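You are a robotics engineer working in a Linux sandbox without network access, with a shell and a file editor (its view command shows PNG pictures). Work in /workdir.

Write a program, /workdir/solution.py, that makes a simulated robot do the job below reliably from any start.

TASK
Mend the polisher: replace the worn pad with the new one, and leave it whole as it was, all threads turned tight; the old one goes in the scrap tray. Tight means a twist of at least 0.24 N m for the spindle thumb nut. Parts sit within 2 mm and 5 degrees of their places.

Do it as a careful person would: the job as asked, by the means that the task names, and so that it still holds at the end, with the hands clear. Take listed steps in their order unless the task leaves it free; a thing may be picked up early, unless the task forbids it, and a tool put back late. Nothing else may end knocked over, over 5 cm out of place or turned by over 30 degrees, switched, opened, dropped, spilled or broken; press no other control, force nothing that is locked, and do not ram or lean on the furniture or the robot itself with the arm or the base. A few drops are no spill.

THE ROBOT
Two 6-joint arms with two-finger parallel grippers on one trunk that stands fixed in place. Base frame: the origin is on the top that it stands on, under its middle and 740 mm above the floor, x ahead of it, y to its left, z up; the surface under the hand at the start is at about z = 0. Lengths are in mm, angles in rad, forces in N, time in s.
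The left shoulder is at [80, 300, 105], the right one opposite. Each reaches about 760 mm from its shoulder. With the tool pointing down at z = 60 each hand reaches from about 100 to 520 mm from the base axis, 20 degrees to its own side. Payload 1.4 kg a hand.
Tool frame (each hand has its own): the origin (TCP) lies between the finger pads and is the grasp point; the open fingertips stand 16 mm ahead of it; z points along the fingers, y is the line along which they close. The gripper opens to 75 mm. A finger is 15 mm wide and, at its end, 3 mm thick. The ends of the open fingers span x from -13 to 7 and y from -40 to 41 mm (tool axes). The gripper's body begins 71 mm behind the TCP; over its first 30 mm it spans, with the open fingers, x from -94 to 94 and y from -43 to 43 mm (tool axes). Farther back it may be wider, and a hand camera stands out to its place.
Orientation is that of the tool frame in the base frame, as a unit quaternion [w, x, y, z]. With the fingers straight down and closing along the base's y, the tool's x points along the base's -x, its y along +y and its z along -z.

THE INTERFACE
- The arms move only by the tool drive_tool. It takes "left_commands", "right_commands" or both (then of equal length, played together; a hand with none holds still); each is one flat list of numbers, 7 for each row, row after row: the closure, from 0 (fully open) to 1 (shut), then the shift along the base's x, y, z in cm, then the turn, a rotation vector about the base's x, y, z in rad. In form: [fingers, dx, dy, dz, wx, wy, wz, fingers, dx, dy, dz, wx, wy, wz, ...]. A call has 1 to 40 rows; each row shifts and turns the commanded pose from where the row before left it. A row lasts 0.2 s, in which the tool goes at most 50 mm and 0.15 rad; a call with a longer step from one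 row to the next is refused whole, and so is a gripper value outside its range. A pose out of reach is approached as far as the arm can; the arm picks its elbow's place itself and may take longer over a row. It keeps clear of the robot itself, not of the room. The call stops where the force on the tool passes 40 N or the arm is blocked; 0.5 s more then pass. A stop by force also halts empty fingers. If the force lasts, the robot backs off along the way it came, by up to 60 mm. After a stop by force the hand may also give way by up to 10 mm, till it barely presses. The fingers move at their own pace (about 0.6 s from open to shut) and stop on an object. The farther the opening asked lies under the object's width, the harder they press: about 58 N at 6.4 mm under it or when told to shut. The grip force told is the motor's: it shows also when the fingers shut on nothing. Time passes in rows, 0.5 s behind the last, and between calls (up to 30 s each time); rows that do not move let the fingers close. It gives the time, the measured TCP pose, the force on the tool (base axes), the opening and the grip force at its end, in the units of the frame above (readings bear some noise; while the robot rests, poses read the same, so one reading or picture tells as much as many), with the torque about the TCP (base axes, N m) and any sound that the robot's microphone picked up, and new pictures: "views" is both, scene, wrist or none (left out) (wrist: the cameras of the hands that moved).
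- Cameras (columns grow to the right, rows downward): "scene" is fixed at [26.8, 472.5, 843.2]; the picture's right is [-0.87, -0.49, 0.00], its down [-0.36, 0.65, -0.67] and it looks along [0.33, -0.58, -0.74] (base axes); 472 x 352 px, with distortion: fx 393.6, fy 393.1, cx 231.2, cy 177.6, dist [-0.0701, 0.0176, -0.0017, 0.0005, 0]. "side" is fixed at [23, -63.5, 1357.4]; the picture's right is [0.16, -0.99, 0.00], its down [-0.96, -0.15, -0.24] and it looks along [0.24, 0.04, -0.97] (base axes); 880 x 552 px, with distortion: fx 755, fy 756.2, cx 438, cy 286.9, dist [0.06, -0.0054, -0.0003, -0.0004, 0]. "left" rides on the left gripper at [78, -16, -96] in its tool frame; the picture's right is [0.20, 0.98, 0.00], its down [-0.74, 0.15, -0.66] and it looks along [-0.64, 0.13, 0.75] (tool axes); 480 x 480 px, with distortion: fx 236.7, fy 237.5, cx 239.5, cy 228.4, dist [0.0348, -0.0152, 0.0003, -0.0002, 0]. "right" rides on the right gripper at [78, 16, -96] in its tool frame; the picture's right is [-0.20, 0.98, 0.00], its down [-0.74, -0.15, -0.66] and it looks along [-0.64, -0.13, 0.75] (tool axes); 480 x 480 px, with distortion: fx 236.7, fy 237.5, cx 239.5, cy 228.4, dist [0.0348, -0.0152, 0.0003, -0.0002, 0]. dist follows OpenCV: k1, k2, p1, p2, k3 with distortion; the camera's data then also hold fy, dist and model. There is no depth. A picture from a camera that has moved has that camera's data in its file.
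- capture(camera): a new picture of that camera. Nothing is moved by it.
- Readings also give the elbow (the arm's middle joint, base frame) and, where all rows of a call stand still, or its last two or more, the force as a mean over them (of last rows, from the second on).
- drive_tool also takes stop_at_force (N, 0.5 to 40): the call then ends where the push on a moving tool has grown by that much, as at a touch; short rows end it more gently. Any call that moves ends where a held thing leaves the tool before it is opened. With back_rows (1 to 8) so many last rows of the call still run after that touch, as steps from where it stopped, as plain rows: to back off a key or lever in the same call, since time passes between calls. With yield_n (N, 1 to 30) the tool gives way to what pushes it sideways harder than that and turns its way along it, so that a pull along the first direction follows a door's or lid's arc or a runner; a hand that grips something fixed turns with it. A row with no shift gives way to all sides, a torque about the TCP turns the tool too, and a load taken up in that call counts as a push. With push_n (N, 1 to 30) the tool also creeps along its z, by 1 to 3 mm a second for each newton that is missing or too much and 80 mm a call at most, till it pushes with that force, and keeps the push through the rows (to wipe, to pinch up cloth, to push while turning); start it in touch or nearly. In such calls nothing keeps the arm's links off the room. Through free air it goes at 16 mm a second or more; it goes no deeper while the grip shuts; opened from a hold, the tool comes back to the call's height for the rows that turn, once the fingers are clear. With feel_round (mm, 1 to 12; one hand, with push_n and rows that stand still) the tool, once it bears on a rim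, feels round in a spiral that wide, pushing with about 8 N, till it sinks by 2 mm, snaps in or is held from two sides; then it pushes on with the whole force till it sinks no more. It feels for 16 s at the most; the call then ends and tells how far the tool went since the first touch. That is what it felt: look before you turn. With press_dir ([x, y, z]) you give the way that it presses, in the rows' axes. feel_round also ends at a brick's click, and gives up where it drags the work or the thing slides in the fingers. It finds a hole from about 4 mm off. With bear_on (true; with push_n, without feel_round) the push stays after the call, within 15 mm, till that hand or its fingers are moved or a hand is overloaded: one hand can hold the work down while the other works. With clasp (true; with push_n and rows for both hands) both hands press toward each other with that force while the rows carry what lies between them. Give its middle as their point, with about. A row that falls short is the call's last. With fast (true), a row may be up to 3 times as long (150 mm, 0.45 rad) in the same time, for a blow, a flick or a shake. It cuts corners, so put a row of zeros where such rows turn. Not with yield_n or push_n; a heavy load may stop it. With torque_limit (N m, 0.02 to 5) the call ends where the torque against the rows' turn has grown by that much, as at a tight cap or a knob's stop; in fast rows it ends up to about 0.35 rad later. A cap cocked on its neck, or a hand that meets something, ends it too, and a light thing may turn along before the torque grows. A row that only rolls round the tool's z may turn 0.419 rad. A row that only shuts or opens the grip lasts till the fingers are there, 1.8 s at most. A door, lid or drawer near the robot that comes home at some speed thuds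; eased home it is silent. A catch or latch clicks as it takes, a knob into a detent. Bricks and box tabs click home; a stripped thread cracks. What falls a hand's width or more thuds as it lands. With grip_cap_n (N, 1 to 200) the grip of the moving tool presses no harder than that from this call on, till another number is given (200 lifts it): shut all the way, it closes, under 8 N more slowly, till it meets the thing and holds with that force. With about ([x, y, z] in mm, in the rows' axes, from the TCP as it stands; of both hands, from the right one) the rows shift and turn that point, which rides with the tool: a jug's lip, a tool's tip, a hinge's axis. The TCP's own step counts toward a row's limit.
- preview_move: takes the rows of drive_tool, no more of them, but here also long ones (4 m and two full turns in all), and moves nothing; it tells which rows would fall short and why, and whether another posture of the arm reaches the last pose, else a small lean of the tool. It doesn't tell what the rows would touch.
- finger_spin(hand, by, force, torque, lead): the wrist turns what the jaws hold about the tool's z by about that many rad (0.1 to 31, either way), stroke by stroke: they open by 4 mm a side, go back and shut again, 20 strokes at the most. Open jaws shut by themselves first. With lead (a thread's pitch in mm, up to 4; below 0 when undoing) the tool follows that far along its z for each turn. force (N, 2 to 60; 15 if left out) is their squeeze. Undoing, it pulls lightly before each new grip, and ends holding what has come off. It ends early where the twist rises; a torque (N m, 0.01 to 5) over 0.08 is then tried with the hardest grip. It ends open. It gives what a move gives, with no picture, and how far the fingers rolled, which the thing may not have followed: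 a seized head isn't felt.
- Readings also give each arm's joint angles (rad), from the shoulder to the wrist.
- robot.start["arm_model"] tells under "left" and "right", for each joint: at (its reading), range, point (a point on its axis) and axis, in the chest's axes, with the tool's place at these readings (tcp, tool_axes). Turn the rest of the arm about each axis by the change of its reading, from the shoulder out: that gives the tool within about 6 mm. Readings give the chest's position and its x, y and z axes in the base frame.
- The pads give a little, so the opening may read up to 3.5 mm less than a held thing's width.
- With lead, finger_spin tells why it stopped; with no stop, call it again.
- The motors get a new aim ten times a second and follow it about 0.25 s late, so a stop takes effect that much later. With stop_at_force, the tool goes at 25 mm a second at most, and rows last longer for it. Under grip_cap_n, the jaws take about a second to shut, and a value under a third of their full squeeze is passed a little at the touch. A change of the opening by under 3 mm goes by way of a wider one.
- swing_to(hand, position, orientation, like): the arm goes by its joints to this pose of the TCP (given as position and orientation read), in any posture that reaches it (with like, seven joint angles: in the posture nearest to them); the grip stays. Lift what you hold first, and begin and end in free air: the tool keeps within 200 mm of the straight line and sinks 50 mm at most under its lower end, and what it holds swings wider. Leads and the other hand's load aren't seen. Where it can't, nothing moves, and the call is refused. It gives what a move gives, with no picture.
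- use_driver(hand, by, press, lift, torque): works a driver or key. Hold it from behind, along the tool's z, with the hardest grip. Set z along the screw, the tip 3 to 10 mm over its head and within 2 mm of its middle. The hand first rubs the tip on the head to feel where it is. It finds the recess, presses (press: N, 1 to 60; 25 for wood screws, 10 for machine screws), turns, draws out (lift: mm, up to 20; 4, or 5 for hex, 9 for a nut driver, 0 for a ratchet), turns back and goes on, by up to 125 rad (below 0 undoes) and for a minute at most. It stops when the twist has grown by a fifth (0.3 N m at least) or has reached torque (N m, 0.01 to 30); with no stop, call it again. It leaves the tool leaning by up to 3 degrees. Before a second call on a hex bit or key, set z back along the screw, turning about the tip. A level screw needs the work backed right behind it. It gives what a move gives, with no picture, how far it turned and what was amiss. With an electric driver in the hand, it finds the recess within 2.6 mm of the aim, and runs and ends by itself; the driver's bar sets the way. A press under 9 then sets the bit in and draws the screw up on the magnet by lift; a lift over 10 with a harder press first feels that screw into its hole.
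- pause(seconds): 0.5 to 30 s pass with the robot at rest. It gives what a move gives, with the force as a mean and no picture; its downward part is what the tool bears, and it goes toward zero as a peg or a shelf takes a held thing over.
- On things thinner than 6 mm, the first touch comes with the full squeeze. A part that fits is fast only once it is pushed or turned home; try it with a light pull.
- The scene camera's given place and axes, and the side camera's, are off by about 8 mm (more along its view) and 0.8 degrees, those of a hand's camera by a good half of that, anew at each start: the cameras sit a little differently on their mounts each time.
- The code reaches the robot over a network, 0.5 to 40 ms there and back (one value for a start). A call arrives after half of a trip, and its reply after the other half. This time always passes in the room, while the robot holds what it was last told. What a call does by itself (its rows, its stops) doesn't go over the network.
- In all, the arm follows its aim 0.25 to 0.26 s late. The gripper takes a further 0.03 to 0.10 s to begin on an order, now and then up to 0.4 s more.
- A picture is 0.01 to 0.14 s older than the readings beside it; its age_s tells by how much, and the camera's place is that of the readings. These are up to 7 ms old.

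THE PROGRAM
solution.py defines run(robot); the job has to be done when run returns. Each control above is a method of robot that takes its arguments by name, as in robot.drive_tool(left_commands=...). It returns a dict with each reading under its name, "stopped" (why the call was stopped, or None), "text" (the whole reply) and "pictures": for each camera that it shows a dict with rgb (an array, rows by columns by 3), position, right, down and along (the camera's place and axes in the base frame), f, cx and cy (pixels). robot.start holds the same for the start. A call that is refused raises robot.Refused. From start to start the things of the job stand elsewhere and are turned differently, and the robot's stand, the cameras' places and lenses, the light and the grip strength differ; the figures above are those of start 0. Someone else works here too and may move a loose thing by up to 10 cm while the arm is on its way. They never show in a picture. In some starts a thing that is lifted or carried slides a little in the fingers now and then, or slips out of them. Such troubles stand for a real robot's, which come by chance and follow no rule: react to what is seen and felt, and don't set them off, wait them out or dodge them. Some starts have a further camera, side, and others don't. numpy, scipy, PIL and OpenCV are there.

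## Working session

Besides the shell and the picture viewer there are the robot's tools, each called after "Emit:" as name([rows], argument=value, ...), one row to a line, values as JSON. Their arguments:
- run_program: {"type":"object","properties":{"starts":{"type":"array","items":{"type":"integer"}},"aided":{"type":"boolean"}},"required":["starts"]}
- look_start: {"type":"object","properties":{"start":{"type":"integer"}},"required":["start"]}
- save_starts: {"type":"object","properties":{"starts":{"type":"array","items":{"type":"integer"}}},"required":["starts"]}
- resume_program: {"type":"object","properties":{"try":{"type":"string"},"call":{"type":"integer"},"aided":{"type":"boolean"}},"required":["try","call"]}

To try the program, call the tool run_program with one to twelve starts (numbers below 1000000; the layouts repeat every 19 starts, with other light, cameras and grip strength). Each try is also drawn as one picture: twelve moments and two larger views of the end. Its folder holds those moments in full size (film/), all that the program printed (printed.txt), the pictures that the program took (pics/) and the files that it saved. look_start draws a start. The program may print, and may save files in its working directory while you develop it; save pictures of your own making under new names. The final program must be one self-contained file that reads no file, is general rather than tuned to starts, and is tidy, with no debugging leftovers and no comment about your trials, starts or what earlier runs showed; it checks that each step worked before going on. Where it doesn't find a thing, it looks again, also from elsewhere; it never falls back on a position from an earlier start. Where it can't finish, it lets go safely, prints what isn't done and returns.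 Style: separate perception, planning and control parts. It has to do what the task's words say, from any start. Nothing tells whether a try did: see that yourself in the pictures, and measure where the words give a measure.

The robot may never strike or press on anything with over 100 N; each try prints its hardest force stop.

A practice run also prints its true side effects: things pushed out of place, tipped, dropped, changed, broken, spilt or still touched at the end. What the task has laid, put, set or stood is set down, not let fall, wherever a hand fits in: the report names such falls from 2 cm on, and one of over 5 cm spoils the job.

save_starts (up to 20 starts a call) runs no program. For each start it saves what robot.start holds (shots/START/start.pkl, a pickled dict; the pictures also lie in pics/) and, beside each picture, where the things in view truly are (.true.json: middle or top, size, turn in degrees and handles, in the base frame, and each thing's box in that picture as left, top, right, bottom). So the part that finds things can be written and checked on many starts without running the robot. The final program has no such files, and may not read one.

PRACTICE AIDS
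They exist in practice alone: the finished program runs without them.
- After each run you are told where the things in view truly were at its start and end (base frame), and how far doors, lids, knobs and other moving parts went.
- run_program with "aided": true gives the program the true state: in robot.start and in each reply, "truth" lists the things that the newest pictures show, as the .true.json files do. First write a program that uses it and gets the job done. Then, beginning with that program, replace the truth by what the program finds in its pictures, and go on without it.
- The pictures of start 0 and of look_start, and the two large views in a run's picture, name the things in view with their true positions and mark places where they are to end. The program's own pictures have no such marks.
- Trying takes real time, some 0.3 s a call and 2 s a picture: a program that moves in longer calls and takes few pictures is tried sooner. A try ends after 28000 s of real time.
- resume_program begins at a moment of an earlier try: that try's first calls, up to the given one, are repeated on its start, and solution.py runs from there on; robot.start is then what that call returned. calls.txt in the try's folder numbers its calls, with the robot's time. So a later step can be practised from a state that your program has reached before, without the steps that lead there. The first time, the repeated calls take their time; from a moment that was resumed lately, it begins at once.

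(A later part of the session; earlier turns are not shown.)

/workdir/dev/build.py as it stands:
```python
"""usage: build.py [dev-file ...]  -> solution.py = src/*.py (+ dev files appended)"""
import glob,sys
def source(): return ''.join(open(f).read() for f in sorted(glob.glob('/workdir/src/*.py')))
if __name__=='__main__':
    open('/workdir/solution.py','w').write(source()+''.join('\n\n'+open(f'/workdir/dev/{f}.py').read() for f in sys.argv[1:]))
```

View /tmp/m.png

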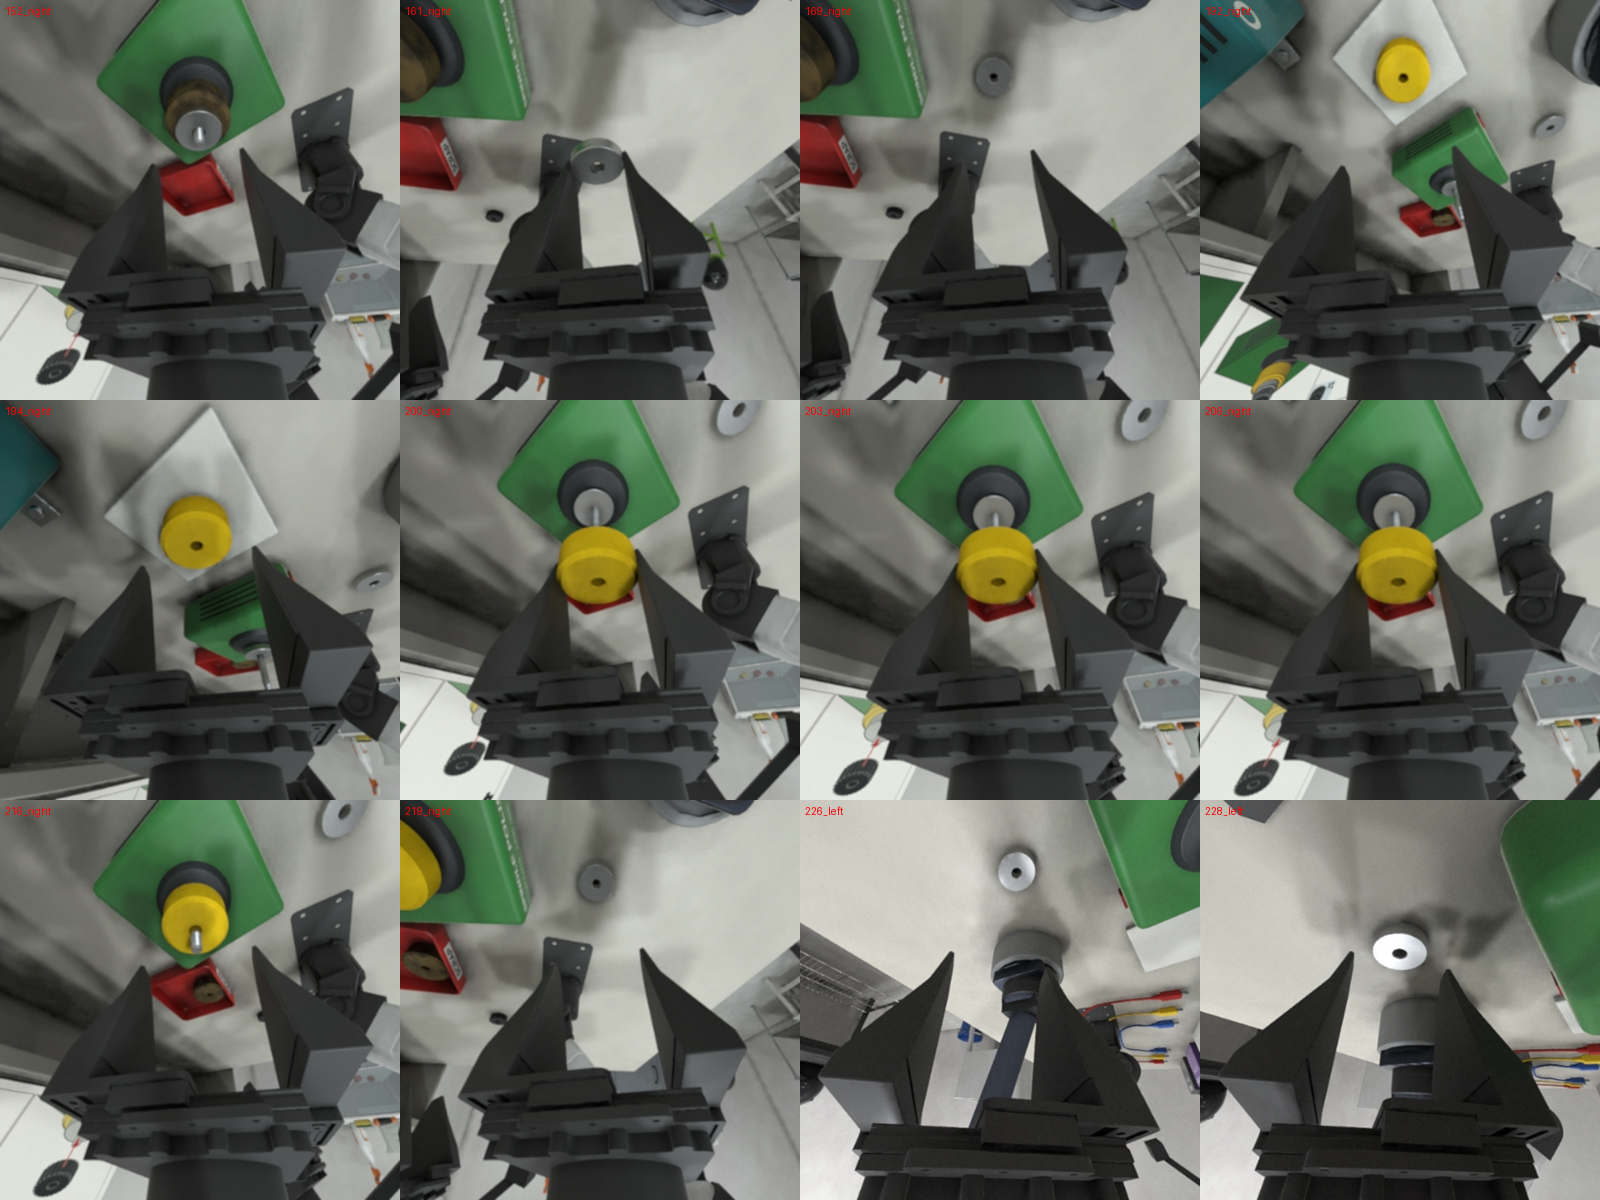

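```bash
cd /workdir; python dev/build.py spy; cat dev/sm.sh dev/tr.sh
```

```text
#!/bin/bash
# sm.sh NNN : short summary of a batch
for d in /workdir/runs/$1_start*; do t=$d/trace.txt
echo "${d##*start}: picks $(grep -c '^== pick' $t) finds $(grep -c '^== find' $t) tight $(grep '^   tighten' $t | sed 's/.*-> //' | tr -d '\n') z$(grep 'on_spindle thumb' $t | tail -1 | sed 's/.*-> //; s/share.*z//') ins$(awk '/^== /{f=0} /^== put_on/{f=1; printf " |"} f&&/press_down/&&$2>9{printf " %.0f",$6}' $t) strokes $(grep -c 'shut_on thumb' $t) $(grep '^   stroke' $t | tail -1 | sed 's/.*-> //')"; done
#!/bin/bash
# tr.sh run pattern before after
grep -B${3:-5} -A${4:-8} -- "$2" /workdir/runs/$1/trace.txt | sed "s/{'camera': //; s/^ *//; s/\.0,/,/g; s/\.0\]/]/g; s/stopped in row/STOP/; s/; the commanded pose is now the measured one//; s/ F=\[[^]]*, / Fz=/; s/'//g" | cut -c1-${5:-190}
```

Emit:
run_program(starts=[201,209,213,214,215,216,217,218,219,220,221,222])

```text
start 201: the program ran to its end; ended at 526 s after 324 calls; force stops 0; side effects: none; picture: runs/019_start201/film.png
truly, at the start (base frame, mm): spindle polisher middle [182.0, 105.0, 58.0], turned -79.0 degrees; new pad middle [185.0, -45.0, 21.0], turned -79.0 degrees; clamp flange middle [182.0, 105.0, 97.0], turned -79.0 degrees; spindle thumb nut middle [182.0, 105.0, 109.0], turned -79.0 degrees; worn pad middle [182.0, 105.0, 81.0], turned -79.0 degrees; scrap top [265.0, 260.0, 4.0], turned -90.0 degrees; scrap tray middle [265.0, 260.0, 15.0], turned -90.0 degrees; wiring chart middle [441.0, -420.0, 303.0], turned -90.0 degrees; blue plug middle [180.0, -320.0, 7.0], turned 90.0 degrees; yellow plug middle [180.0, -255.0, 7.0], turned 90.0 degrees; red plug middle [180.0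, -190.0, 7.0], turned 90.0 degrees; polisher leaflet middle [447.0, 59.0, 303.0], turned -90.0 degrees
truly, at the end (base frame, mm): spindle polisher middle [182.0, 105.0, 58.0], turned -79.0 degrees; new pad middle [182.0, 105.0, 80.0], turned -80.0 degrees; clamp flange middle [182.0, 105.0, 97.0], turned -81.0 degrees; spindle thumb nut middle [182.0, 105.0, 109.0], turned -110.0 degrees; worn pad middle [240.0, 264.0, 17.0], turned -25.0 degrees; scrap top [264.0, 260.0, 4.0], turned -90.0 degrees; blue plug middle [180.0, -320.0, 7.0], turned 90.0 degrees; yellow plug middle [180.0, -255.0, 7.0], turned 90.0 degrees; scrap tray middle [264.0, 260.0, 15.0], turned -90.0 degrees; red plug middle [180.0, -190.0, 7.0], turned 90.0 degrees; wiring chart middle [441.0, -420.0, 303.0], turned -90.0 degrees; pad board middle [185.0, -45.0, 4.0], turned -79.0 degrees; polisher leaflet middle [447.0, 59.0, 303.0], turned -90.0 degrees
The polisher is mended.
cpu 26

start 209: the program ran to its end; ended at 374 s after 217 calls; force stops 0; side effects: none; picture: runs/019_start209/film.png
truly, at the start (base frame, mm): spindle polisher middle [217.0, 41.0, 58.0], turned -70.0 degrees; new pad middle [335.0, -90.0, 21.0], turned -70.0 degrees; clamp flange middle [217.0, 41.0, 97.0], turned -70.0 degrees; spindle thumb nut middle [217.0, 41.0, 109.0], turned -70.0 degrees; worn pad middle [217.0, 41.0, 81.0], turned -70.0 degrees; scrap top [475.0, 79.0, 4.0], turned 65.0 degrees; yellow plug middle [380.0, -305.0, 7.0], turned 90.0 degrees; red plug middle [380.0, -240.0, 7.0], turned 90.0 degrees; blue plug middle [380.0, -370.0, 7.0], turned 90.0 degrees; pad board middle [335.0, -90.0, 4.0], turned -70.0 degrees; scrap tray middle [475.0, 79.0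, 15.0], turned 65.0 degrees; wiring chart middle [641.0, -470.0, 303.0], turned -90.0 degrees; polisher leaflet middle [641.0, 33.0, 303.0], turned -90.0 degrees
truly, at the end (base frame, mm): spindle polisher middle [217.0, 41.0, 58.0], turned -70.0 degrees; new pad middle [217.0, 41.0, 81.0], turned -38.0 degrees; clamp flange middle [165.0, 255.0, 5.0], turned 56.0 degrees; spindle thumb nut middle [199.0, -116.0, 7.0], turned -158.0 degrees; worn pad middle [457.0, 102.0, 17.0], turned -6.0 degrees; scrap top [472.0, 85.0, 4.0], turned 64.0 degrees; yellow plug middle [380.0, -305.0, 7.0], turned 90.0 degrees; red plug middle [380.0, -240.0, 7.0], turned 90.0 degrees; blue plug middle [380.0, -370.0, 7.0], turned 90.0 degrees; pad board middle [335.0, -90.0, 4.0], turned -70.0 degrees; scrap tray middle [472.0, 85.0, 15.0], turned 64.0 degrees; wiring chart middle [641.0, -470.0, 303.0], turned -90.0 degrees
Trying again: the clamp flange slipped out of the fingers.
Trying again: something is in the way of the left hand.
Trying again: something is in the way of the left hand.
Trying again: something is in the way of the right hand.
Trying again: something is in the way of the right hand.
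Trying again: the right arm doesn't reach that far.
Trying again: something is in the way of the right hand.
Trying again: the right arm doesn't reach that far.
Giving up: no hand can get at the clamp flange.
Not done: the clamp flange isn't on the spindle; the thumb nut isn't on the spindle; the nut hasn't been tightened.
cpu 58

start 213: the program ran to its end; ended at 602 s after 374 calls; force stops 0; side effects: none; picture: runs/019_start213/film.png
truly, at the start (base frame, mm): spindle polisher middle [323.0, -98.0, 58.0], turned -84.0 degrees; new pad middle [216.0, -240.0, 21.0], turned -94.0 degrees; clamp flange middle [323.0, -98.0, 97.0], turned -84.0 degrees; spindle thumb nut middle [323.0, -98.0, 109.0], turned -84.0 degrees; worn pad middle [323.0, -98.0, 81.0], turned -84.0 degrees; scrap top [315.0, 110.0, 4.0], turned -90.0 degrees; yellow plug middle [230.0, -405.0, 7.0], turned 90.0 degrees; red plug middle [230.0, -340.0, 7.0], turned 90.0 degrees; blue plug middle [230.0, -470.0, 7.0], turned 90.0 degrees; pad board middle [216.0, -240.0, 4.0], turned -94.0 degrees; scrap tray middle [315.0, 110.0, 15.0], turned -90.0 degrees; wiring chart middle [491.0, -570.0, 303.0], turned -90.0 degrees; polisher leaflet middle [491.0, -78.0, 303.0], turned -91.0 degrees
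truly, at the end (base frame, mm): spindle polisher middle [323.0, -98.0, 58.0], turned -84.0 degrees; new pad middle [323.0, -98.0, 80.0], turned -63.0 degrees; clamp flange middle [323.0, -98.0, 97.0], turned -97.0 degrees; spindle thumb nut middle [323.0, -98.0, 109.0], turned -99.0 degrees; worn pad middle [323.0, 113.0, 17.0], turned -100.0 degrees; scrap top [316.0, 111.0, 4.0], turned -90.0 degrees; red plug middle [230.0, -340.0, 7.0], turned 90.0 degrees; yellow plug middle [230.0, -405.0, 7.0], turned 90.0 degrees; pad board middle [216.0, -240.0, 4.0], turned -94.0 degrees; blue plug middle [230.0, -470.0, 7.0], turned 90.0 degrees; scrap tray middle [316.0, 111.0, 15.0], turned -90.0 degrees; polisher leaflet middle [491.0, -78.0, 303.0], turned -91.0 degrees; wiring chart middle [491.0, -570.0, 303.0], turned -90.0 degrees
The polisher is mended.
cpu 30

start 214: the program ran to its end; ended at 536 s after 311 calls; force stops 0; side effects: none; picture: runs/019_start214/film.png
truly, at the start (base frame, mm): spindle polisher middle [284.0, -20.0, 58.0], turned -105.0 degrees; new pad middle [320.0, -208.0, 21.0], turned -93.0 degrees; clamp flange middle [284.0, -20.0, 97.0], turned -105.0 degrees; spindle thumb nut middle [284.0, -20.0, 109.0], turned -105.0 degrees; worn pad middle [284.0, -20.0, 81.0], turned -105.0 degrees; scrap top [415.0, 160.0, 4.0], turned -90.0 degrees; red plug middle [330.0, -290.0, 7.0], turned 90.0 degrees; yellow plug middle [330.0, -355.0, 7.0], turned 90.0 degrees; pad board middle [320.0, -208.0, 4.0], turned -93.0 degrees; scrap tray middle [415.0, 160.0, 15.0], turned -90.0 degrees; blue plug middle [330.0, -420.0, 7.0], turned 90.0 degrees; wiring chart middle [591.0, -520.0, 303.0], turned -90.0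 degrees; polisher leaflet middle [596.0, -71.0, 303.0], turned -88.0 degrees
truly, at the end (base frame, mm): spindle polisher middle [284.0, -20.0, 58.0], turned -105.0 degrees; new pad middle [284.0, -20.0, 80.0], turned -38.0 degrees; clamp flange middle [283.0, -20.0, 97.0], turned -52.0 degrees; spindle thumb nut middle [284.0, -20.0, 109.0], turned -51.0 degrees; worn pad middle [417.0, 158.0, 17.0], turned -48.0 degrees; scrap top [415.0, 160.0, 4.0], turned -90.0 degrees; yellow plug middle [330.0, -355.0, 7.0], turned 90.0 degrees; red plug middle [330.0, -290.0, 7.0], turned 90.0 degrees; blue plug middle [330.0, -420.0, 7.0], turned 90.0 degrees; pad board middle [320.0, -208.0, 4.0], turned -93.0 degrees; scrap tray middle [415.0, 160.0, 15.0], turned -90.0 degrees; wiring chart middle [591.0, -520.0, 303.0], turned -90.0 degrees; polisher leaflet middle [596.0, -71.0, 303.0], turned -88.0 degrees
The polisher is mended.
cpu 28

start 215: the program ran to its end; ended at 480 s after 282 calls; force stops 0; side effects: none; picture: runs/019_start215/film.png
truly, at the start (base frame, mm): spindle polisher middle [255.0, -23.0, 58.0], turned -94.0 degrees; new pad middle [219.0, -169.0, 21.0], turned -94.0 degrees; clamp flange middle [255.0, -23.0, 97.0], turned -94.0 degrees; spindle thumb nut middle [255.0, -23.0, 109.0], turned -94.0 degrees; worn pad middle [255.0, -23.0, 81.0], turned -94.0 degrees; scrap top [365.0, 160.0, 4.0], turned -90.0 degrees; red plug middle [280.0, -290.0, 7.0], turned 90.0 degrees; yellow plug middle [280.0, -355.0, 7.0], turned 90.0 degrees; blue plug middle [280.0, -420.0, 7.0], turned 90.0 degrees; scrap tray middle [365.0, 160.0, 15.0], turned -90.0 degrees; pad board middle [219.0, -169.0, 4.0], turned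 -94.0 degrees; wiring chart middle [541.0, -520.0, 303.0], turned -90.0 degrees; polisher leaflet middle [545.0, -71.0, 303.0], turned -92.0 degrees
truly, at the end (base frame, mm): spindle polisher middle [255.0, -23.0, 58.0], turned -94.0 degrees; new pad middle [255.0, -23.0, 80.0], turned -113.0 degrees; clamp flange middle [255.0, -23.0, 97.0], turned -105.0 degrees; spindle thumb nut middle [255.0, -23.0, 109.0], turned 148.0 degrees; worn pad middle [350.0, 167.0, 17.0], turned -37.0 degrees; scrap top [365.0, 160.0, 4.0], turned -90.0 degrees; red plug middle [280.0, -290.0, 7.0], turned 90.0 degrees; yellow plug middle [280.0, -355.0, 7.0], turned 90.0 degrees; blue plug middle [280.0, -420.0, 7.0], turned 90.0 degrees; pad board middle [219.0, -169.0, 4.0], turned -94.0 degrees; scrap tray middle [365.0, 160.0, 15.0], turned -90.0 degrees; wiring chart middle [541.0, -520.0, 303.0], turned -90.0 degrees; polisher leaflet middle [545.0, -71.0, 303.0], turned -92.0 degrees
The polisher is mended.
cpu 28

start 216: the program ran to its end; ended at 447 s after 263 calls; force stops 0; side effects: none; picture: runs/019_start216/film.png
truly, at the start (base frame, mm): spindle polisher middle [284.0, -147.0, 58.0], turned -95.0 degrees; new pad middle [247.0, -292.0, 21.0], turned -95.0 degrees; clamp flange middle [284.0, -147.0, 97.0], turned -95.0 degrees; spindle thumb nut middle [284.0, -147.0, 109.0], turned -95.0 degrees; worn pad middle [284.0, -147.0, 81.0], turned -95.0 degrees; scrap top [365.0, 60.0, 4.0], turned -90.0 degrees; pad board middle [247.0, -292.0, 4.0], turned -95.0 degrees; red plug middle [280.0, -390.0, 7.0], turned 90.0 degrees; yellow plug middle [280.0, -455.0, 7.0], turned 90.0 degrees; blue plug middle [280.0, -520.0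, 7.0], turned 90.0 degrees; scrap tray middle [365.0, 60.0, 15.0], turned -90.0 degrees; polisher leaflet middle [540.0, -138.0, 303.0], turned -91.0 degrees; wiring chart middle [541.0, -620.0, 303.0], turned -90.0 degrees
truly, at the end (base frame, mm): spindle polisher middle [284.0, -147.0, 58.0], turned -95.0 degrees; new pad middle [284.0, -147.0, 80.0], turned -28.0 degrees; clamp flange middle [284.0, -147.0, 97.0], turned -95.0 degrees; spindle thumb nut middle [284.0, -147.0, 109.0], turned -141.0 degrees; worn pad middle [359.0, 51.0, 17.0], turned -36.0 degrees; scrap top [365.0, 60.0, 4.0], turned -90.0 degrees; pad board middle [247.0, -292.0, 4.0], turned -95.0 degrees; red plug middle [280.0, -390.0, 7.0], turned 90.0 degrees; yellow plug middle [280.0, -455.0, 7.0], turned 90.0 degrees; blue plug middle [280.0, -520.0, 7.0], turned 90.0 degrees; scrap tray middle [365.0, 60.0, 15.0], turned -90.0 degrees; polisher leaflet middle [540.0, -138.0, 303.0], turned -91.0 degrees; wiring chart middle [541.0, -620.0, 303.0], turned -90.0 degrees
The polisher is mended.
cpu 28

start 217: the program ran to its end; ended at 488 s after 281 calls; force stops 0; side effects: none; picture: runs/019_start217/film.png
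truly, at the start (base frame, mm): spindle polisher middle [175.0, -99.0, 58.0], turned -84.0 degrees; new pad middle [255.0, -223.0, 21.0], turned -73.0 degrees; clamp flange middle [175.0, -99.0, 97.0], turned -84.0 degrees; spindle thumb nut middle [175.0, -99.0, 109.0], turned -84.0 degrees; worn pad middle [175.0, -99.0, 81.0], turned -84.0 degrees; scrap top [315.0, 60.0, 4.0], turned -90.0 degrees; pad board middle [255.0, -223.0, 4.0], turned -73.0 degrees; red plug middle [230.0, -390.0, 7.0], turned 90.0 degrees; yellow plug middle [230.0, -455.0, 7.0], turned 90.0 degrees; polisher leaflet middle [501.0, -159.0, 303.0], turned -89.0 degrees; blue plug middle [230.0, -520.0, 7.0], turned 90.0 degrees; scrap tray middle [315.0, 60.0, 15.0], turned -90.0 degrees; wiring chart middle [491.0, -620.0, 303.0], turned -90.0 degrees
truly, at the end (base frame, mm): spindle polisher middle [175.0, -99.0, 58.0], turned -84.0 degrees; new pad middle [175.0, -99.0, 80.0], turned -127.0 degrees; clamp flange middle [175.0, -99.0, 97.0], turned -78.0 degrees; spindle thumb nut middle [175.0, -99.0, 109.0], turned 153.0 degrees; worn pad middle [305.0, 60.0, 17.0], turned -8.0 degrees; scrap top [315.0, 60.0, 4.0], turned -90.0 degrees; red plug middle [230.0, -390.0, 7.0], turned 90.0 degrees; pad board middle [255.0, -223.0, 4.0], turned -73.0 degrees; yellow plug middle [230.0, -455.0, 7.0], turned 90.0 degrees; blue plug middle [230.0, -520.0, 7.0], turned 90.0 degrees; polisher leaflet middle [501.0, -159.0, 303.0], turned -89.0 degrees; scrap tray middle [315.0, 60.0, 15.0], turned -90.0 degrees; wiring chart middle [491.0, -620.0, 303.0], turned -90.0 degrees
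The polisher is mended.
cpu 30

start 218: the program ran to its end; ended at 507 s after 297 calls; force stops 0; side effects: none; picture: runs/019_start218/film.png
truly, at the start (base frame, mm): spindle polisher middle [230.0, -5.0, 58.0], turned -88.0 degrees; new pad middle [315.0, -152.0, 21.0], turned -83.0 degrees; clamp flange middle [230.0, -5.0, 97.0], turned -88.0 degrees; spindle thumb nut middle [230.0, -5.0, 109.0], turned -88.0 degrees; worn pad middle [230.0, -5.0, 81.0], turned -88.0 degrees; scrap top [415.0, 160.0, 4.0], turned -90.0 degrees; red plug middle [330.0, -290.0, 7.0], turned 90.0 degrees; yellow plug middle [330.0, -355.0, 7.0], turned 90.0 degrees; scrap tray middle [415.0, 160.0, 15.0], turned -90.0 degrees; blue plug middle [330.0, -420.0, 7.0], turned 90.0 degrees; pad board middle [315.0, -152.0, 4.0], turned -83.0 degrees; wiring chart middle [591.0, -520.0, 303.0], turned -90.0 degrees; polisher leaflet middle [592.0, -44.0, 303.0], turned -91.0 degrees
truly, at the end (base frame, mm): spindle polisher middle [230.0, -5.0, 58.0], turned -88.0 degrees; new pad middle [230.0, -5.0, 80.0], turned -77.0 degrees; clamp flange middle [230.0, -5.0, 97.0], turned -102.0 degrees; spindle thumb nut middle [230.0, -5.0, 109.0], turned -109.0 degrees; worn pad middle [404.0, 156.0, 17.0], turned -27.0 degrees; scrap top [416.0, 160.0, 4.0], turned -90.0 degrees; red plug middle [330.0, -290.0, 7.0], turned 90.0 degrees; yellow plug middle [330.0, -355.0, 7.0], turned 90.0 degrees; blue plug middle [330.0, -420.0, 7.0], turned 90.0 degrees; pad board middle [315.0, -152.0, 4.0], turned -83.0 degrees; scrap tray middle [416.0, 160.0, 15.0], turned -90.0 degrees; wiring chart middle [591.0, -520.0, 303.0], turned -90.0 degrees
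The polisher is mended.
cpu 24

start 219: the program ran to its end; ended at 474 s after 275 calls; force stops 0; side effects: none; picture: runs/019_start219/film.png
truly, at the start (base frame, mm): spindle polisher middle [287.0, 131.0, 58.0], turned -43.0 degrees; new pad middle [321.0, -121.0, 21.0], turned -94.0 degrees; clamp flange middle [287.0, 131.0, 97.0], turned -43.0 degrees; spindle thumb nut middle [287.0, 131.0, 109.0], turned -43.0 degrees; worn pad middle [287.0, 131.0, 81.0], turned -43.0 degrees; scrap top [465.0, 110.0, 4.0], turned -90.0 degrees; red plug middle [380.0, -340.0, 7.0], turned 90.0 degrees; yellow plug middle [380.0, -405.0, 7.0], turned 90.0 degrees; blue plug middle [380.0, -470.0, 7.0], turned 90.0 degrees; pad board middle [321.0, -121.0, 4.0], turned -94.0 degrees; scrap tray middle [465.0, 110.0, 15.0], turned -90.0 degrees; polisher leaflet middle [642.0, -90.0, 303.0], turned -91.0 degrees; wiring chart middle [641.0, -570.0, 303.0], turned -90.0 degrees
truly, at the end (base frame, mm): spindle polisher middle [287.0, 131.0, 58.0], turned -43.0 degrees; new pad middle [288.0, 131.0, 80.0], turned -66.0 degrees; clamp flange middle [287.0, 131.0, 97.0], turned -50.0 degrees; spindle thumb nut middle [287.0, 131.0, 109.0], turned -56.0 degrees; worn pad middle [445.0, 95.0, 17.0], turned 10.0 degrees; scrap top [465.0, 110.0, 4.0], turned -90.0 degrees; red plug middle [380.0, -340.0, 7.0], turned 90.0 degrees; yellow plug middle [380.0, -405.0, 7.0], turned 90.0 degrees; blue plug middle [380.0, -470.0, 7.0], turned 90.0 degrees; pad board middle [321.0, -121.0, 4.0], turned -94.0 degrees; scrap tray middle [465.0, 110.0, 15.0], turned -90.0 degrees
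The polisher is mended.
cpu 27

start 220: the program ran to its end; ended at 570 s after 348 calls; force stops 0; side effects: none; picture: runs/019_start220/film.png
truly, at the start (base frame, mm): spindle polisher middle [182.0, 105.0, 58.0], turned -79.0 degrees; new pad middle [185.0, -45.0, 21.0], turned -79.0 degrees; clamp flange middle [182.0, 105.0, 97.0], turned -79.0 degrees; spindle thumb nut middle [182.0, 105.0, 109.0], turned -79.0 degrees; worn pad middle [182.0, 105.0, 81.0], turned -79.0 degrees; scrap top [265.0, 260.0, 4.0], turned -90.0 degrees; scrap tray middle [265.0, 260.0, 15.0], turned -90.0 degrees; wiring chart middle [441.0, -420.0, 303.0], turned -90.0 degrees; blue plug middle [180.0, -320.0, 7.0], turned 90.0 degrees; yellow plug middle [180.0, -255.0, 7.0], turned 90.0 degrees; red plug middle [180.0, -190.0, 7.0], turned 90.0 degrees; polisher leaflet middle [447.0, 59.0, 303.0], turned -90.0 degrees
truly, at the end (base frame, mm): spindle polisher middle [182.0, 105.0, 58.0], turned -79.0 degrees; new pad middle [182.0, 105.0, 80.0], turned -80.0 degrees; clamp flange middle [182.0, 105.0, 97.0], turned 157.0 degrees; spindle thumb nut middle [182.0, 105.0, 109.0], turned -76.0 degrees; worn pad middle [257.0, 265.0, 17.0], turned -25.0 degrees; scrap top [265.0, 260.0, 4.0], turned -90.0 degrees; blue plug middle [180.0, -320.0, 7.0], turned 90.0 degrees; yellow plug middle [180.0, -255.0, 7.0], turned 90.0 degrees; scrap tray middle [265.0, 260.0, 15.0], turned -90.0 degrees; red plug middle [180.0, -190.0, 7.0], turned 90.0 degrees; wiring chart middle [441.0, -420.0, 303.0], turned -90.0 degrees; pad board middle [185.0, -45.0, 4.0], turned -79.0 degrees; polisher leaflet middle [447.0, 59.0, 303.0], turned -90.0 degrees
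The polisher is mended.
cpu 29

start 221: the program ran to its end; ended at 476 s after 274 calls; force stops 0; side effects: none; picture: runs/019_start221/film.png
truly, at the start (base frame, mm): spindle polisher middle [195.0, -29.0, 58.0], turned -72.0 degrees; new pad middle [321.0, -137.0, 21.0], turned -72.0 degrees; clamp flange middle [195.0, -29.0, 97.0], turned -72.0 degrees; spindle thumb nut middle [195.0, -29.0, 109.0], turned -72.0 degrees; worn pad middle [195.0, -29.0, 81.0], turned -72.0 degrees; scrap top [471.0, -35.0, 4.0], turned -8.0 degrees; red plug middle [380.0, -340.0, 7.0], turned 90.0 degrees; yellow plug middle [380.0, -405.0, 7.0], turned 90.0 degrees; blue plug middle [380.0, -470.0, 7.0], turned 90.0 degrees; pad board middle [321.0, -137.0, 4.0], turned -72.0 degrees; scrap tray middle [471.0, -35.0, 15.0], turned -8.0 degrees; polisher leaflet middle [644.0, -81.0, 303.0], turned -91.0 degrees; wiring chart middle [641.0, -570.0, 303.0], turned -90.0 degrees
truly, at the end (base frame, mm): spindle polisher middle [195.0, -29.0, 58.0], turned -72.0 degrees; new pad middle [195.0, -29.0, 80.0], turned -40.0 degrees; clamp flange middle [195.0, -28.0, 97.0], turned -73.0 degrees; spindle thumb nut middle [195.0, -29.0, 109.0], turned -89.0 degrees; worn pad middle [473.0, -25.0, 17.0], turned -137.0 degrees; scrap top [472.0, -35.0, 4.0], turned -7.0 degrees; red plug middle [380.0, -340.0, 7.0], turned 90.0 degrees; yellow plug middle [380.0, -405.0, 7.0], turned 90.0 degrees; pad board middle [321.0, -137.0, 4.0], turned -72.0 degrees; blue plug middle [380.0, -470.0, 7.0], turned 90.0 degrees; scrap tray middle [472.0, -35.0, 15.0], turned -7.0 degrees
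The polisher is mended.
cpu 26

start 222: the program ran to its end; ended at 560 s after 339 calls; force stops 0; side effects: none; picture: runs/019_start222/film.png
truly, at the start (base frame, mm): spindle polisher middle [319.0, 43.0, 58.0], turned -118.0 degrees; new pad middle [229.0, -77.0, 21.0], turned -118.0 degrees; clamp flange middle [319.0, 43.0, 97.0], turned -118.0 degrees; spindle thumb nut middle [319.0, 43.0, 109.0], turned -118.0 degrees; worn pad middle [319.0, 43.0, 81.0], turned -118.0 degrees; scrap top [365.0, 210.0, 4.0], turned -90.0 degrees; yellow plug middle [280.0, -305.0, 7.0], turned 90.0 degrees; red plug middle [280.0, -240.0, 7.0], turned 90.0 degrees; blue plug middle [280.0, -370.0, 7.0], turned 90.0 degrees; scrap tray middle [365.0, 210.0, 15.0], turned -90.0 degrees; pad board middle [229.0, -77.0, 4.0], turned -118.0 degrees; wiring chart middle [541.0, -470.0, 303.0], turned -90.0 degrees; polisher leaflet middle [549.0, 3.0, 303.0], turned -91.0 degrees
truly, at the end (base frame, mm): spindle polisher middle [319.0, 43.0, 58.0], turned -118.0 degrees; new pad middle [320.0, 43.0, 80.0], turned -105.0 degrees; clamp flange middle [320.0, 43.0, 97.0], turned -130.0 degrees; spindle thumb nut middle [319.0, 43.0, 109.0], turned -133.0 degrees; worn pad middle [353.0, 216.0, 17.0], turned -76.0 degrees; scrap top [366.0, 210.0, 4.0], turned -90.0 degrees; yellow plug middle [280.0, -305.0, 7.0], turned 90.0 degrees; blue plug middle [280.0, -370.0, 7.0], turned 90.0 degrees; red plug middle [280.0, -240.0, 7.0], turned 90.0 degrees; scrap tray middle [366.0, 210.0, 15.0], turned -90.0 degrees; pad board middle [229.0, -77.0, 4.0], turned -118.0 degrees; wiring chart middle [541.0, -470.0, 303.0], turned -90.0 degrees
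Trying again: the clamp flange slipped out of the fingers.
The polisher is mended.
cpu 30
```

```bash
cd /workdir; bash dev/tr.sh 019_start209 "Slip(" 8 95 200
```

```text
(no output)
```

View /workdir/runs/019_start209/film.png

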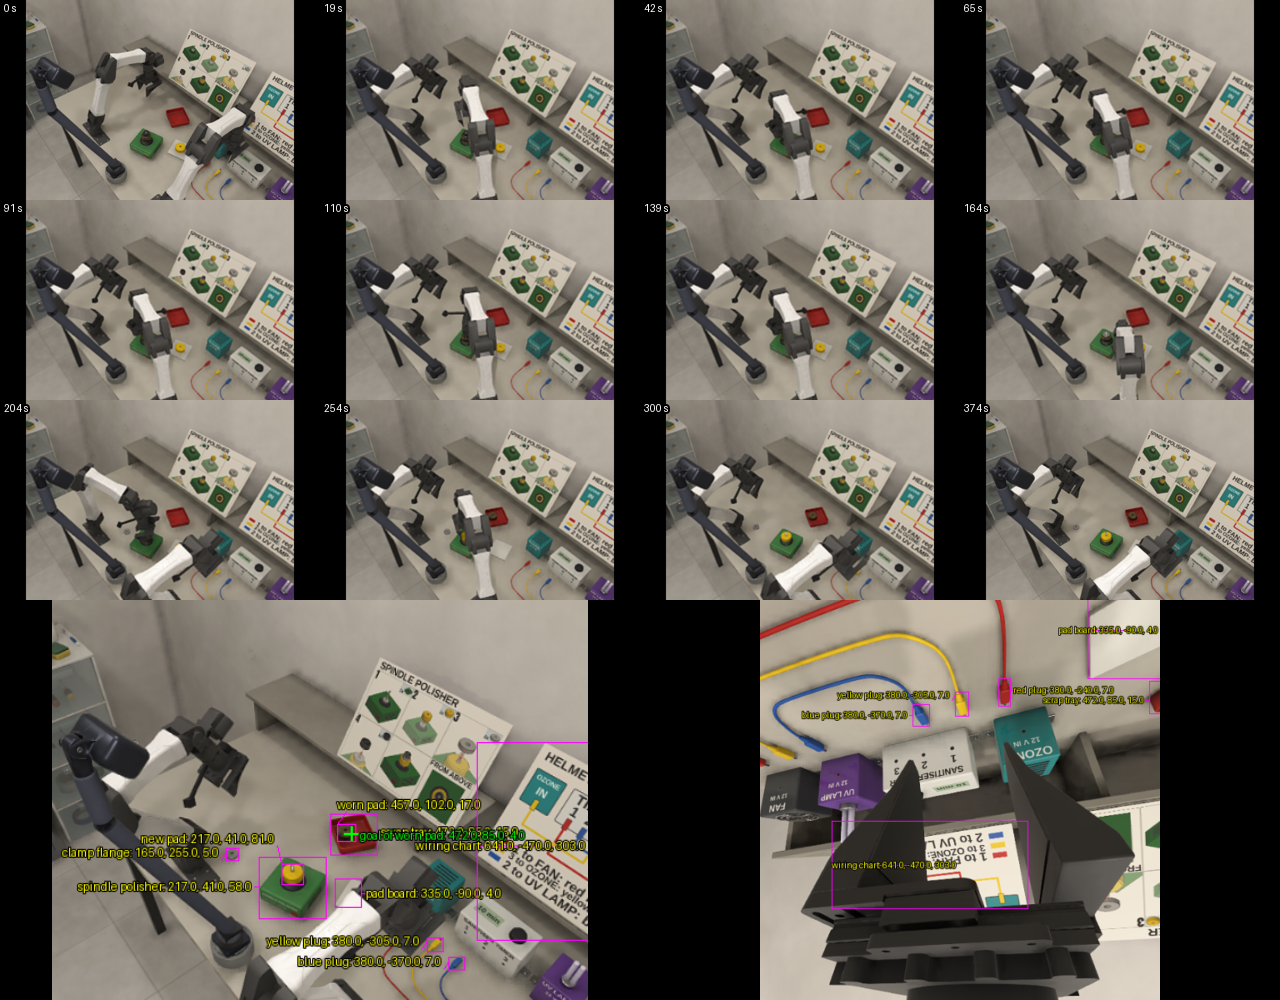

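```bash
cd /workdir; bash dev/tr.sh 019_start209 "slipped" 8 150 190 | grep -v "^observe\|^sight\|capture"
```

```text
(no output)
```

```bash
cd /workdir; ls runs/019_start209; n=$(grep -n '^== recover' runs/019_start209/trace.txt | head -1 | cut -d: -f1); tail -n +$((n-14)) runs/019_start209/trace.txt | sed "s/{'camera': //; s/^ *//; s/\.0,/,/g; s/\.0\]/]/g; s/'//g" | grep -v "^observe\|^sight\|capture" | awk '/^== pick new pad|^== pick worn/{s=1} /^== pick clamp/{s=0} !s' | cut -c1-220
```

```text
calls.txt
film
film.png
log.pkl
pics
printed.txt
solution.py
trace.txt
#155 t=266.2 l n=8 c=0.23 d=[   0.4    0.4 -112. ] w=0.00 p=[197.2, 191.7, 34.6] F=[0.5, -0.2, 1.8] Mz=-0.07 W=57.8 
settle [208.2 181.4  34.5] -> None miss [-2.   1.7 -1.2  0.   0.2 -0.1]
#157 t=268.1 l n=5 c=0.23 d=[ -2.4  -0.  -11. ] w=-0.01 p=[195.5, 192, 23.2] F=[-0.5, 1.3, 1] Mz=0.02 W=57.8 
settle [208.4 180.7  24.3] -> None miss [-0.6 -0.3  0.4  0.1  0.1 -0.2]
#158 t=269.2 l n=3 c=0.23 d=[-0.1  0.1 -9.3] w=-0.00 p=[195.4, 192.3, 17.7] F=[-1, -0.7, 7.6] Mz=0.06 W=57.6 
press_down 9.37 -> 3.80 low -0.3
#159 t=270.2 l n=2 c=0.23 d=[ 0.  -0.   1.8] w=0.00 p=[195.3, 192.1, 17.9] F=[-0.8, 0, 3] Mz=0.03 W=57.6 
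press_down -1.80 -> 2.20 low -0.1
#160 t=271.9 l n=1 c=1.00 d=[0. 0. 0.] w=0.00 p=[195.7, 192.4, 17.8] F=[0.8, 1.2, 3.3] Mz=-0.03 W=34.2 
shut_on clamp flange -> True low -0.2
#161 t=274.3 l n=5 c=1.00 d=[  1.2  -0.7 128.8] w=0.00 p=[194.8, 191.6, 143.1] F=[0.2, 0.7, 1.2] Mz=-0.02 W=0.0 stopped in row 5 (left hand): the held thing left the tool; the commanded pose is now the measured one
== recover 
#162 t=275.3 l n=1 c=0.30 d=[0. 0. 0.] w=0.00 p=[195, 191.9, 143.1] F=[0, -0.4, 0.3] Mz=-0.01 W=52.9 
== find clamp flange
#163 t=277.4 l n=7 c=0.30 d=[ 27.6 -19.4  31.4] w=-0.61 p=[221.5, 173.1, 173.1] F=[0.2, 0.9, -0.9] Mz=0.02 W=52.9 
on_spindle clamp flange  -> False share 1.00 z 0.0
#165 t=281.8 l n=7 c=0.30 d=[-29.3  20.4   1. ] w=0.70 p=[194.8, 191.9, 176.2] F=[1.3, -1, 2.7] Mz=0.0 W=52.9 
on_spindle clamp flange  -> False share 1.00 z 0.0
== pick clamp flange
pick clamp flange [185.2 252.   -2. ]  -> <left c2.9 tilt0.32 -1.2> 
pick clamp flange [185.2 252.   -2. ]  -3.14 -> None 
#167 t=284.9 l n=1 c=0.23 d=[0. 0. 0.] w=0.00 p=[194.2, 192.7, 175.8] F=[1, -0.5, 0.6] Mz=-0.01 W=58.0 
#168 t=287.5 l n=10 c=0.23 d=[-29.6  69.5 -32.7] w=-1.16 p=[163.9, 261.9, 143.5] F=[1.6, -2.6, 2.1] Mz=0.01 W=58.0 
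#170 t=289.3 l n=9 c=0.23 d=[  -2.5   -1.2 -113.3] w=-0.01 p=[161.1, 259.8, 61.5] F=[1.1, -0.2, 1.6] Mz=0.02 W=58.0 
!! settle Blocked(something is in the way of the left hand)
== recover 
#171 t=290.6 l n=4 c=0.23 d=[  1.   -0.2 110.5] w=-0.00 p=[163.1, 260.7, 159.8] F=[-0.5, 0.4, -3] Mz=-0.04 W=58.0 
== pick clamp flange
pick clamp flange [184.8 251.   -0.1]  -> <left c2.9 tilt0.32 0.4> 
pick clamp flange [184.8 251.   -0.1]  -3.13 -> None 
#172 t=294.8 l n=14 c=0.23 d=[  1.8  -4.2 -17.9] w=1.59 p=[164.6, 255.1, 144.4] F=[-0.2, 1.1, 1.5] Mz=-0.06 W=58.0 
#174 t=296.4 l n=9 c=0.23 d=[  -1.3    4.6 -115.3] w=-0.00 p=[163.4, 259.6, 80.9] F=[1.4, -0.9, 0.2] Mz=0.04 W=58.0 
!! settle Blocked(something is in the way of the left hand)
== recover 
#175 t=297.5 l n=4 c=0.23 d=[  0.9  -0.4 111. ] w=0.00 p=[164.1, 259.8, 157.9] F=[-1.9, -1.3, -3.1] Mz=0.08 W=58.0 
== pick clamp flange
pick clamp flange [184.3 254.5  -0.6]  -> <right c3.4 tilt0.60 1.3> 
pick clamp flange [184.3 254.5  -0.6]  -2.59 -> None 
== withdraw
#176 t=300.3 l n=6 c=0.23 d=[45.2 62.4 11.3] w=-0.26 p=[210.2, 322.6, 171.4] F=[0.4, -1.7, 0.4] Mz=0.04 W=58.0 
#177 t=301.6 r n=1 c=0.23 d=[0. 0. 0.] w=0.00 p=[236.8, -310.4, 182.6] F=[-0.6, 1, 0.2] Mz=-0.01 W=57.5 
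#178 t=306.0 r n=19 c=0.23 d=[-83.4 570.9 -24. ] w=1.49 p=[171.5, 253.5, 167.3] F=[2.9, -3.2, 1.4] Mz=-0.12 W=57.6 
== find clamp flange
== withdraw
#180 t=310.5 r n=18 c=0.23 d=[  66.4 -564.    15.7] w=-1.43 p=[220, -304.2, 174] F=[0.3, 0.2, 1.7] Mz=-0.06 W=57.5 
#181 t=312.3 l n=6 c=0.23 d=[ 31.3 -85.6   3.6] w=-0.49 p=[240.2, 238.1, 173.7] F=[-0.4, 1.1, -1.7] Mz=-0.07 W=58.0 
on_spindle clamp flange  -> False share 1.00 z 0.0
#183 t=315.8 l n=7 c=0.23 d=[-38.8  11.5  -2.7] w=0.70 p=[203.7, 247.4, 171.9] F=[3.2, 0.6, 3] Mz=-0.08 W=58.0 
on_spindle clamp flange  -> False share 0.00 z 0.0
#185 t=319.6 l n=12 c=0.23 d=[-3.7  5.   0.8] w=-1.38 p=[198.1, 253, 172.2] F=[0.1, -1.8, 0.8] Mz=-0.02 W=58.0 
on_spindle clamp flange  -> False share 1.00 z 0.0
#187 t=324.0 l n=7 c=0.23 d=[ 80.2 -10.9   1.3] w=0.75 p=[277.7, 242.4, 173.6] F=[-1.4, 0.5, -0.6] Mz=-0.02 W=58.0 
on_spindle clamp flange  -> False share 1.00 z 0.0
#189 t=326.6 l n=5 c=0.23 d=[  40.9 -138.5    1.5] w=-0.40 p=[319.4, 103, 176.1] F=[-4.5, 4.3, -4.7] Mz=0.08 W=58.0 
on_spindle clamp flange  -> False share 1.00 z 0.0
#191 t=329.7 l n=5 c=0.23 d=[-140.1   38.1   -2.7] w=-0.26 p=[181.2, 141.6, 173.2] F=[2.1, -3.5, 2.6] Mz=0.07 W=58.0 
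on_spindle clamp flange  -> False share 1.00 z 0.0
#193 t=333.4 l n=6 c=0.23 d=[  39.9 -146.8    3.2] w=-0.17 p=[219.8, -2.7, 174.6] F=[-3.5, 5.4, -4] Mz=0.02 W=58.0 
on_spindle clamp flange  -> False share 1.00 z 0.0
== withdraw
#195 t=338.1 l n=11 c=0.23 d=[ -9.  325.3  -4.2] w=1.25 p=[213.1, 319.8, 171] F=[-1, 0.7, -3.8] Mz=-0.04 W=58.0 
#196 t=341.9 r n=16 c=0.23 d=[-80.5 489.2  13.6] w=1.43 p=[137.1, 184.1, 188.1] F=[-1.1, -5, -3.3] Mz=0.06 W=57.5 
on_spindle clamp flange  -> False share 0.00 z 0.0
#198 t=345.1 r n=7 c=0.23 d=[  0.5 -38.5  -1. ] w=0.70 p=[138, 148.5, 183.6] F=[2.3, 8.7, 4.2] Mz=0.02 W=57.5 
on_spindle clamp flange  -> False share 0.00 z 0.0
#200 t=348.8 r n=12 c=0.23 d=[-10.4  -0.3   1.9] w=-1.40 p=[129.7, 146.9, 187.1] F=[0.9, 3.8, 0.8] Mz=0.0 W=57.5 
on_spindle clamp flange  -> False share 1.00 z 0.0
== pick clamp flange
pick clamp flange [186.2 252.2  -0.1]  -> <right c3.0 tilt0.60 1.1> 
pick clamp flange [186.2 252.2  -0.1]  -3.01 -> None 
#202 t=352.5 r n=6 c=0.23 d=[ 23.2 112.7 -24.6] w=0.48 p=[151.8, 248.8, 166.9] F=[-1.9, -8.5, -2.1] Mz=-0.16 W=57.5 
#204 t=353.5 r n=9 c=0.23 d=[  -0.6   12.9 -116.2] w=0.02 p=[151.6, 248.8, 167.2] F=[-1.6, -4.9, -0.2] Mz=-0.18 W=57.5 
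!! settle Blocked(something is in the way of the right hand)
== recover 
== pick clamp flange
pick clamp flange [184.3 252.7   1. ]  -> <right c14.6 tilt0.60 1.5> 
pick clamp flange [184.3 252.7   1. ]  8.57 -> None 
#205 t=356.0 r n=5 c=0.23 d=[  3.9  -3.  111.8] w=0.40 p=[151.6, 248.8, 167.2] F=[-1.2, -3.9, 0.5] Mz=-0.16 W=57.5 
#207 t=357.0 r n=12 c=0.23 d=[   3.6   11.6 -115.6] w=0.43 p=[152.1, 249, 167] F=[-1.3, -4.8, -0.7] Mz=-0.15 W=57.5 
!! settle Blocked(something is in the way of the right hand)
== recover 
== pick clamp flange
pick clamp flange [184.1 252.7   1.2]  -> <right c14.6 tilt0.60 1.5> 
pick clamp flange [184.1 252.7   1.2]  8.62 -> None 
#208 t=359.2 r n=5 c=0.23 d=[ -0.3  -1.6 110.9] w=0.00 p=[152.1, 249, 167.1] F=[-1.1, -5.2, -0.2] Mz=-0.19 W=57.5 
!! settle Mishap("the right arm doesnt reach that far")
== recover 
== pick clamp flange
pick clamp flange [184.2 252.9   1. ]  -> <right c14.6 tilt0.60 1.5> 
pick clamp flange [184.2 252.9   1. ]  8.62 -> None 
#210 t=362.5 r n=5 c=0.23 d=[ 2.9  9.9 -4.6] w=0.42 p=[152.1, 249, 167.1] F=[-0.9, -3.9, 0.2] Mz=-0.19 W=57.5 
#212 t=363.7 r n=12 c=0.23 d=[   3.    11.4 -115.6] w=0.42 p=[152.2, 249.2, 167.2] F=[-1.7, -4.9, -0.2] Mz=-0.18 W=57.5 
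!! settle Blocked(something is in the way of the right hand)
== recover 
== pick clamp flange
pick clamp flange [184.  252.8   1.1]  -> <right c14.6 tilt0.60 1.5> 
pick clamp flange [184.  252.8   1.1]  8.64 -> None 
#213 t=366.0 r n=5 c=0.23 d=[ -0.3  -1.6 110.9] w=0.00 p=[152.2, 249.3, 167.2] F=[-1.8, -4.8, 0] Mz=-0.19 W=57.5 
!! settle Mishap("the right arm doesnt reach that far")
== recover 
== pick clamp flange
pick clamp flange [184.3 253.1   1.1]  -> <right c14.6 tilt0.60 1.5> 
pick clamp flange [184.3 253.1   1.1]  8.62 -> None 
#215 t=368.7 r n=5 c=0.23 d=[ 2.9  9.8 -4.8] w=0.42 p=[153, 248.6, 167.2] F=[1.8, 5.1, 6] Mz=-0.26 W=57.5 
== pick clamp flange
pick clamp flange [182.3 254.4   1.4]  -> None 
pick clamp flange [182.3 254.4   1.4]  inf -> None 
!! pick Unfinished(no hand can get at the clamp flange)
== clear_hands
== withdraw
#217 t=374.4 r n=18 c=0.23 d=[  85.1 -559.2   17.5] w=-1.34 p=[238, -299.6, 183.1] F=[1.3, 0.9, 1.4] Mz=0.01 W=57.5 
```

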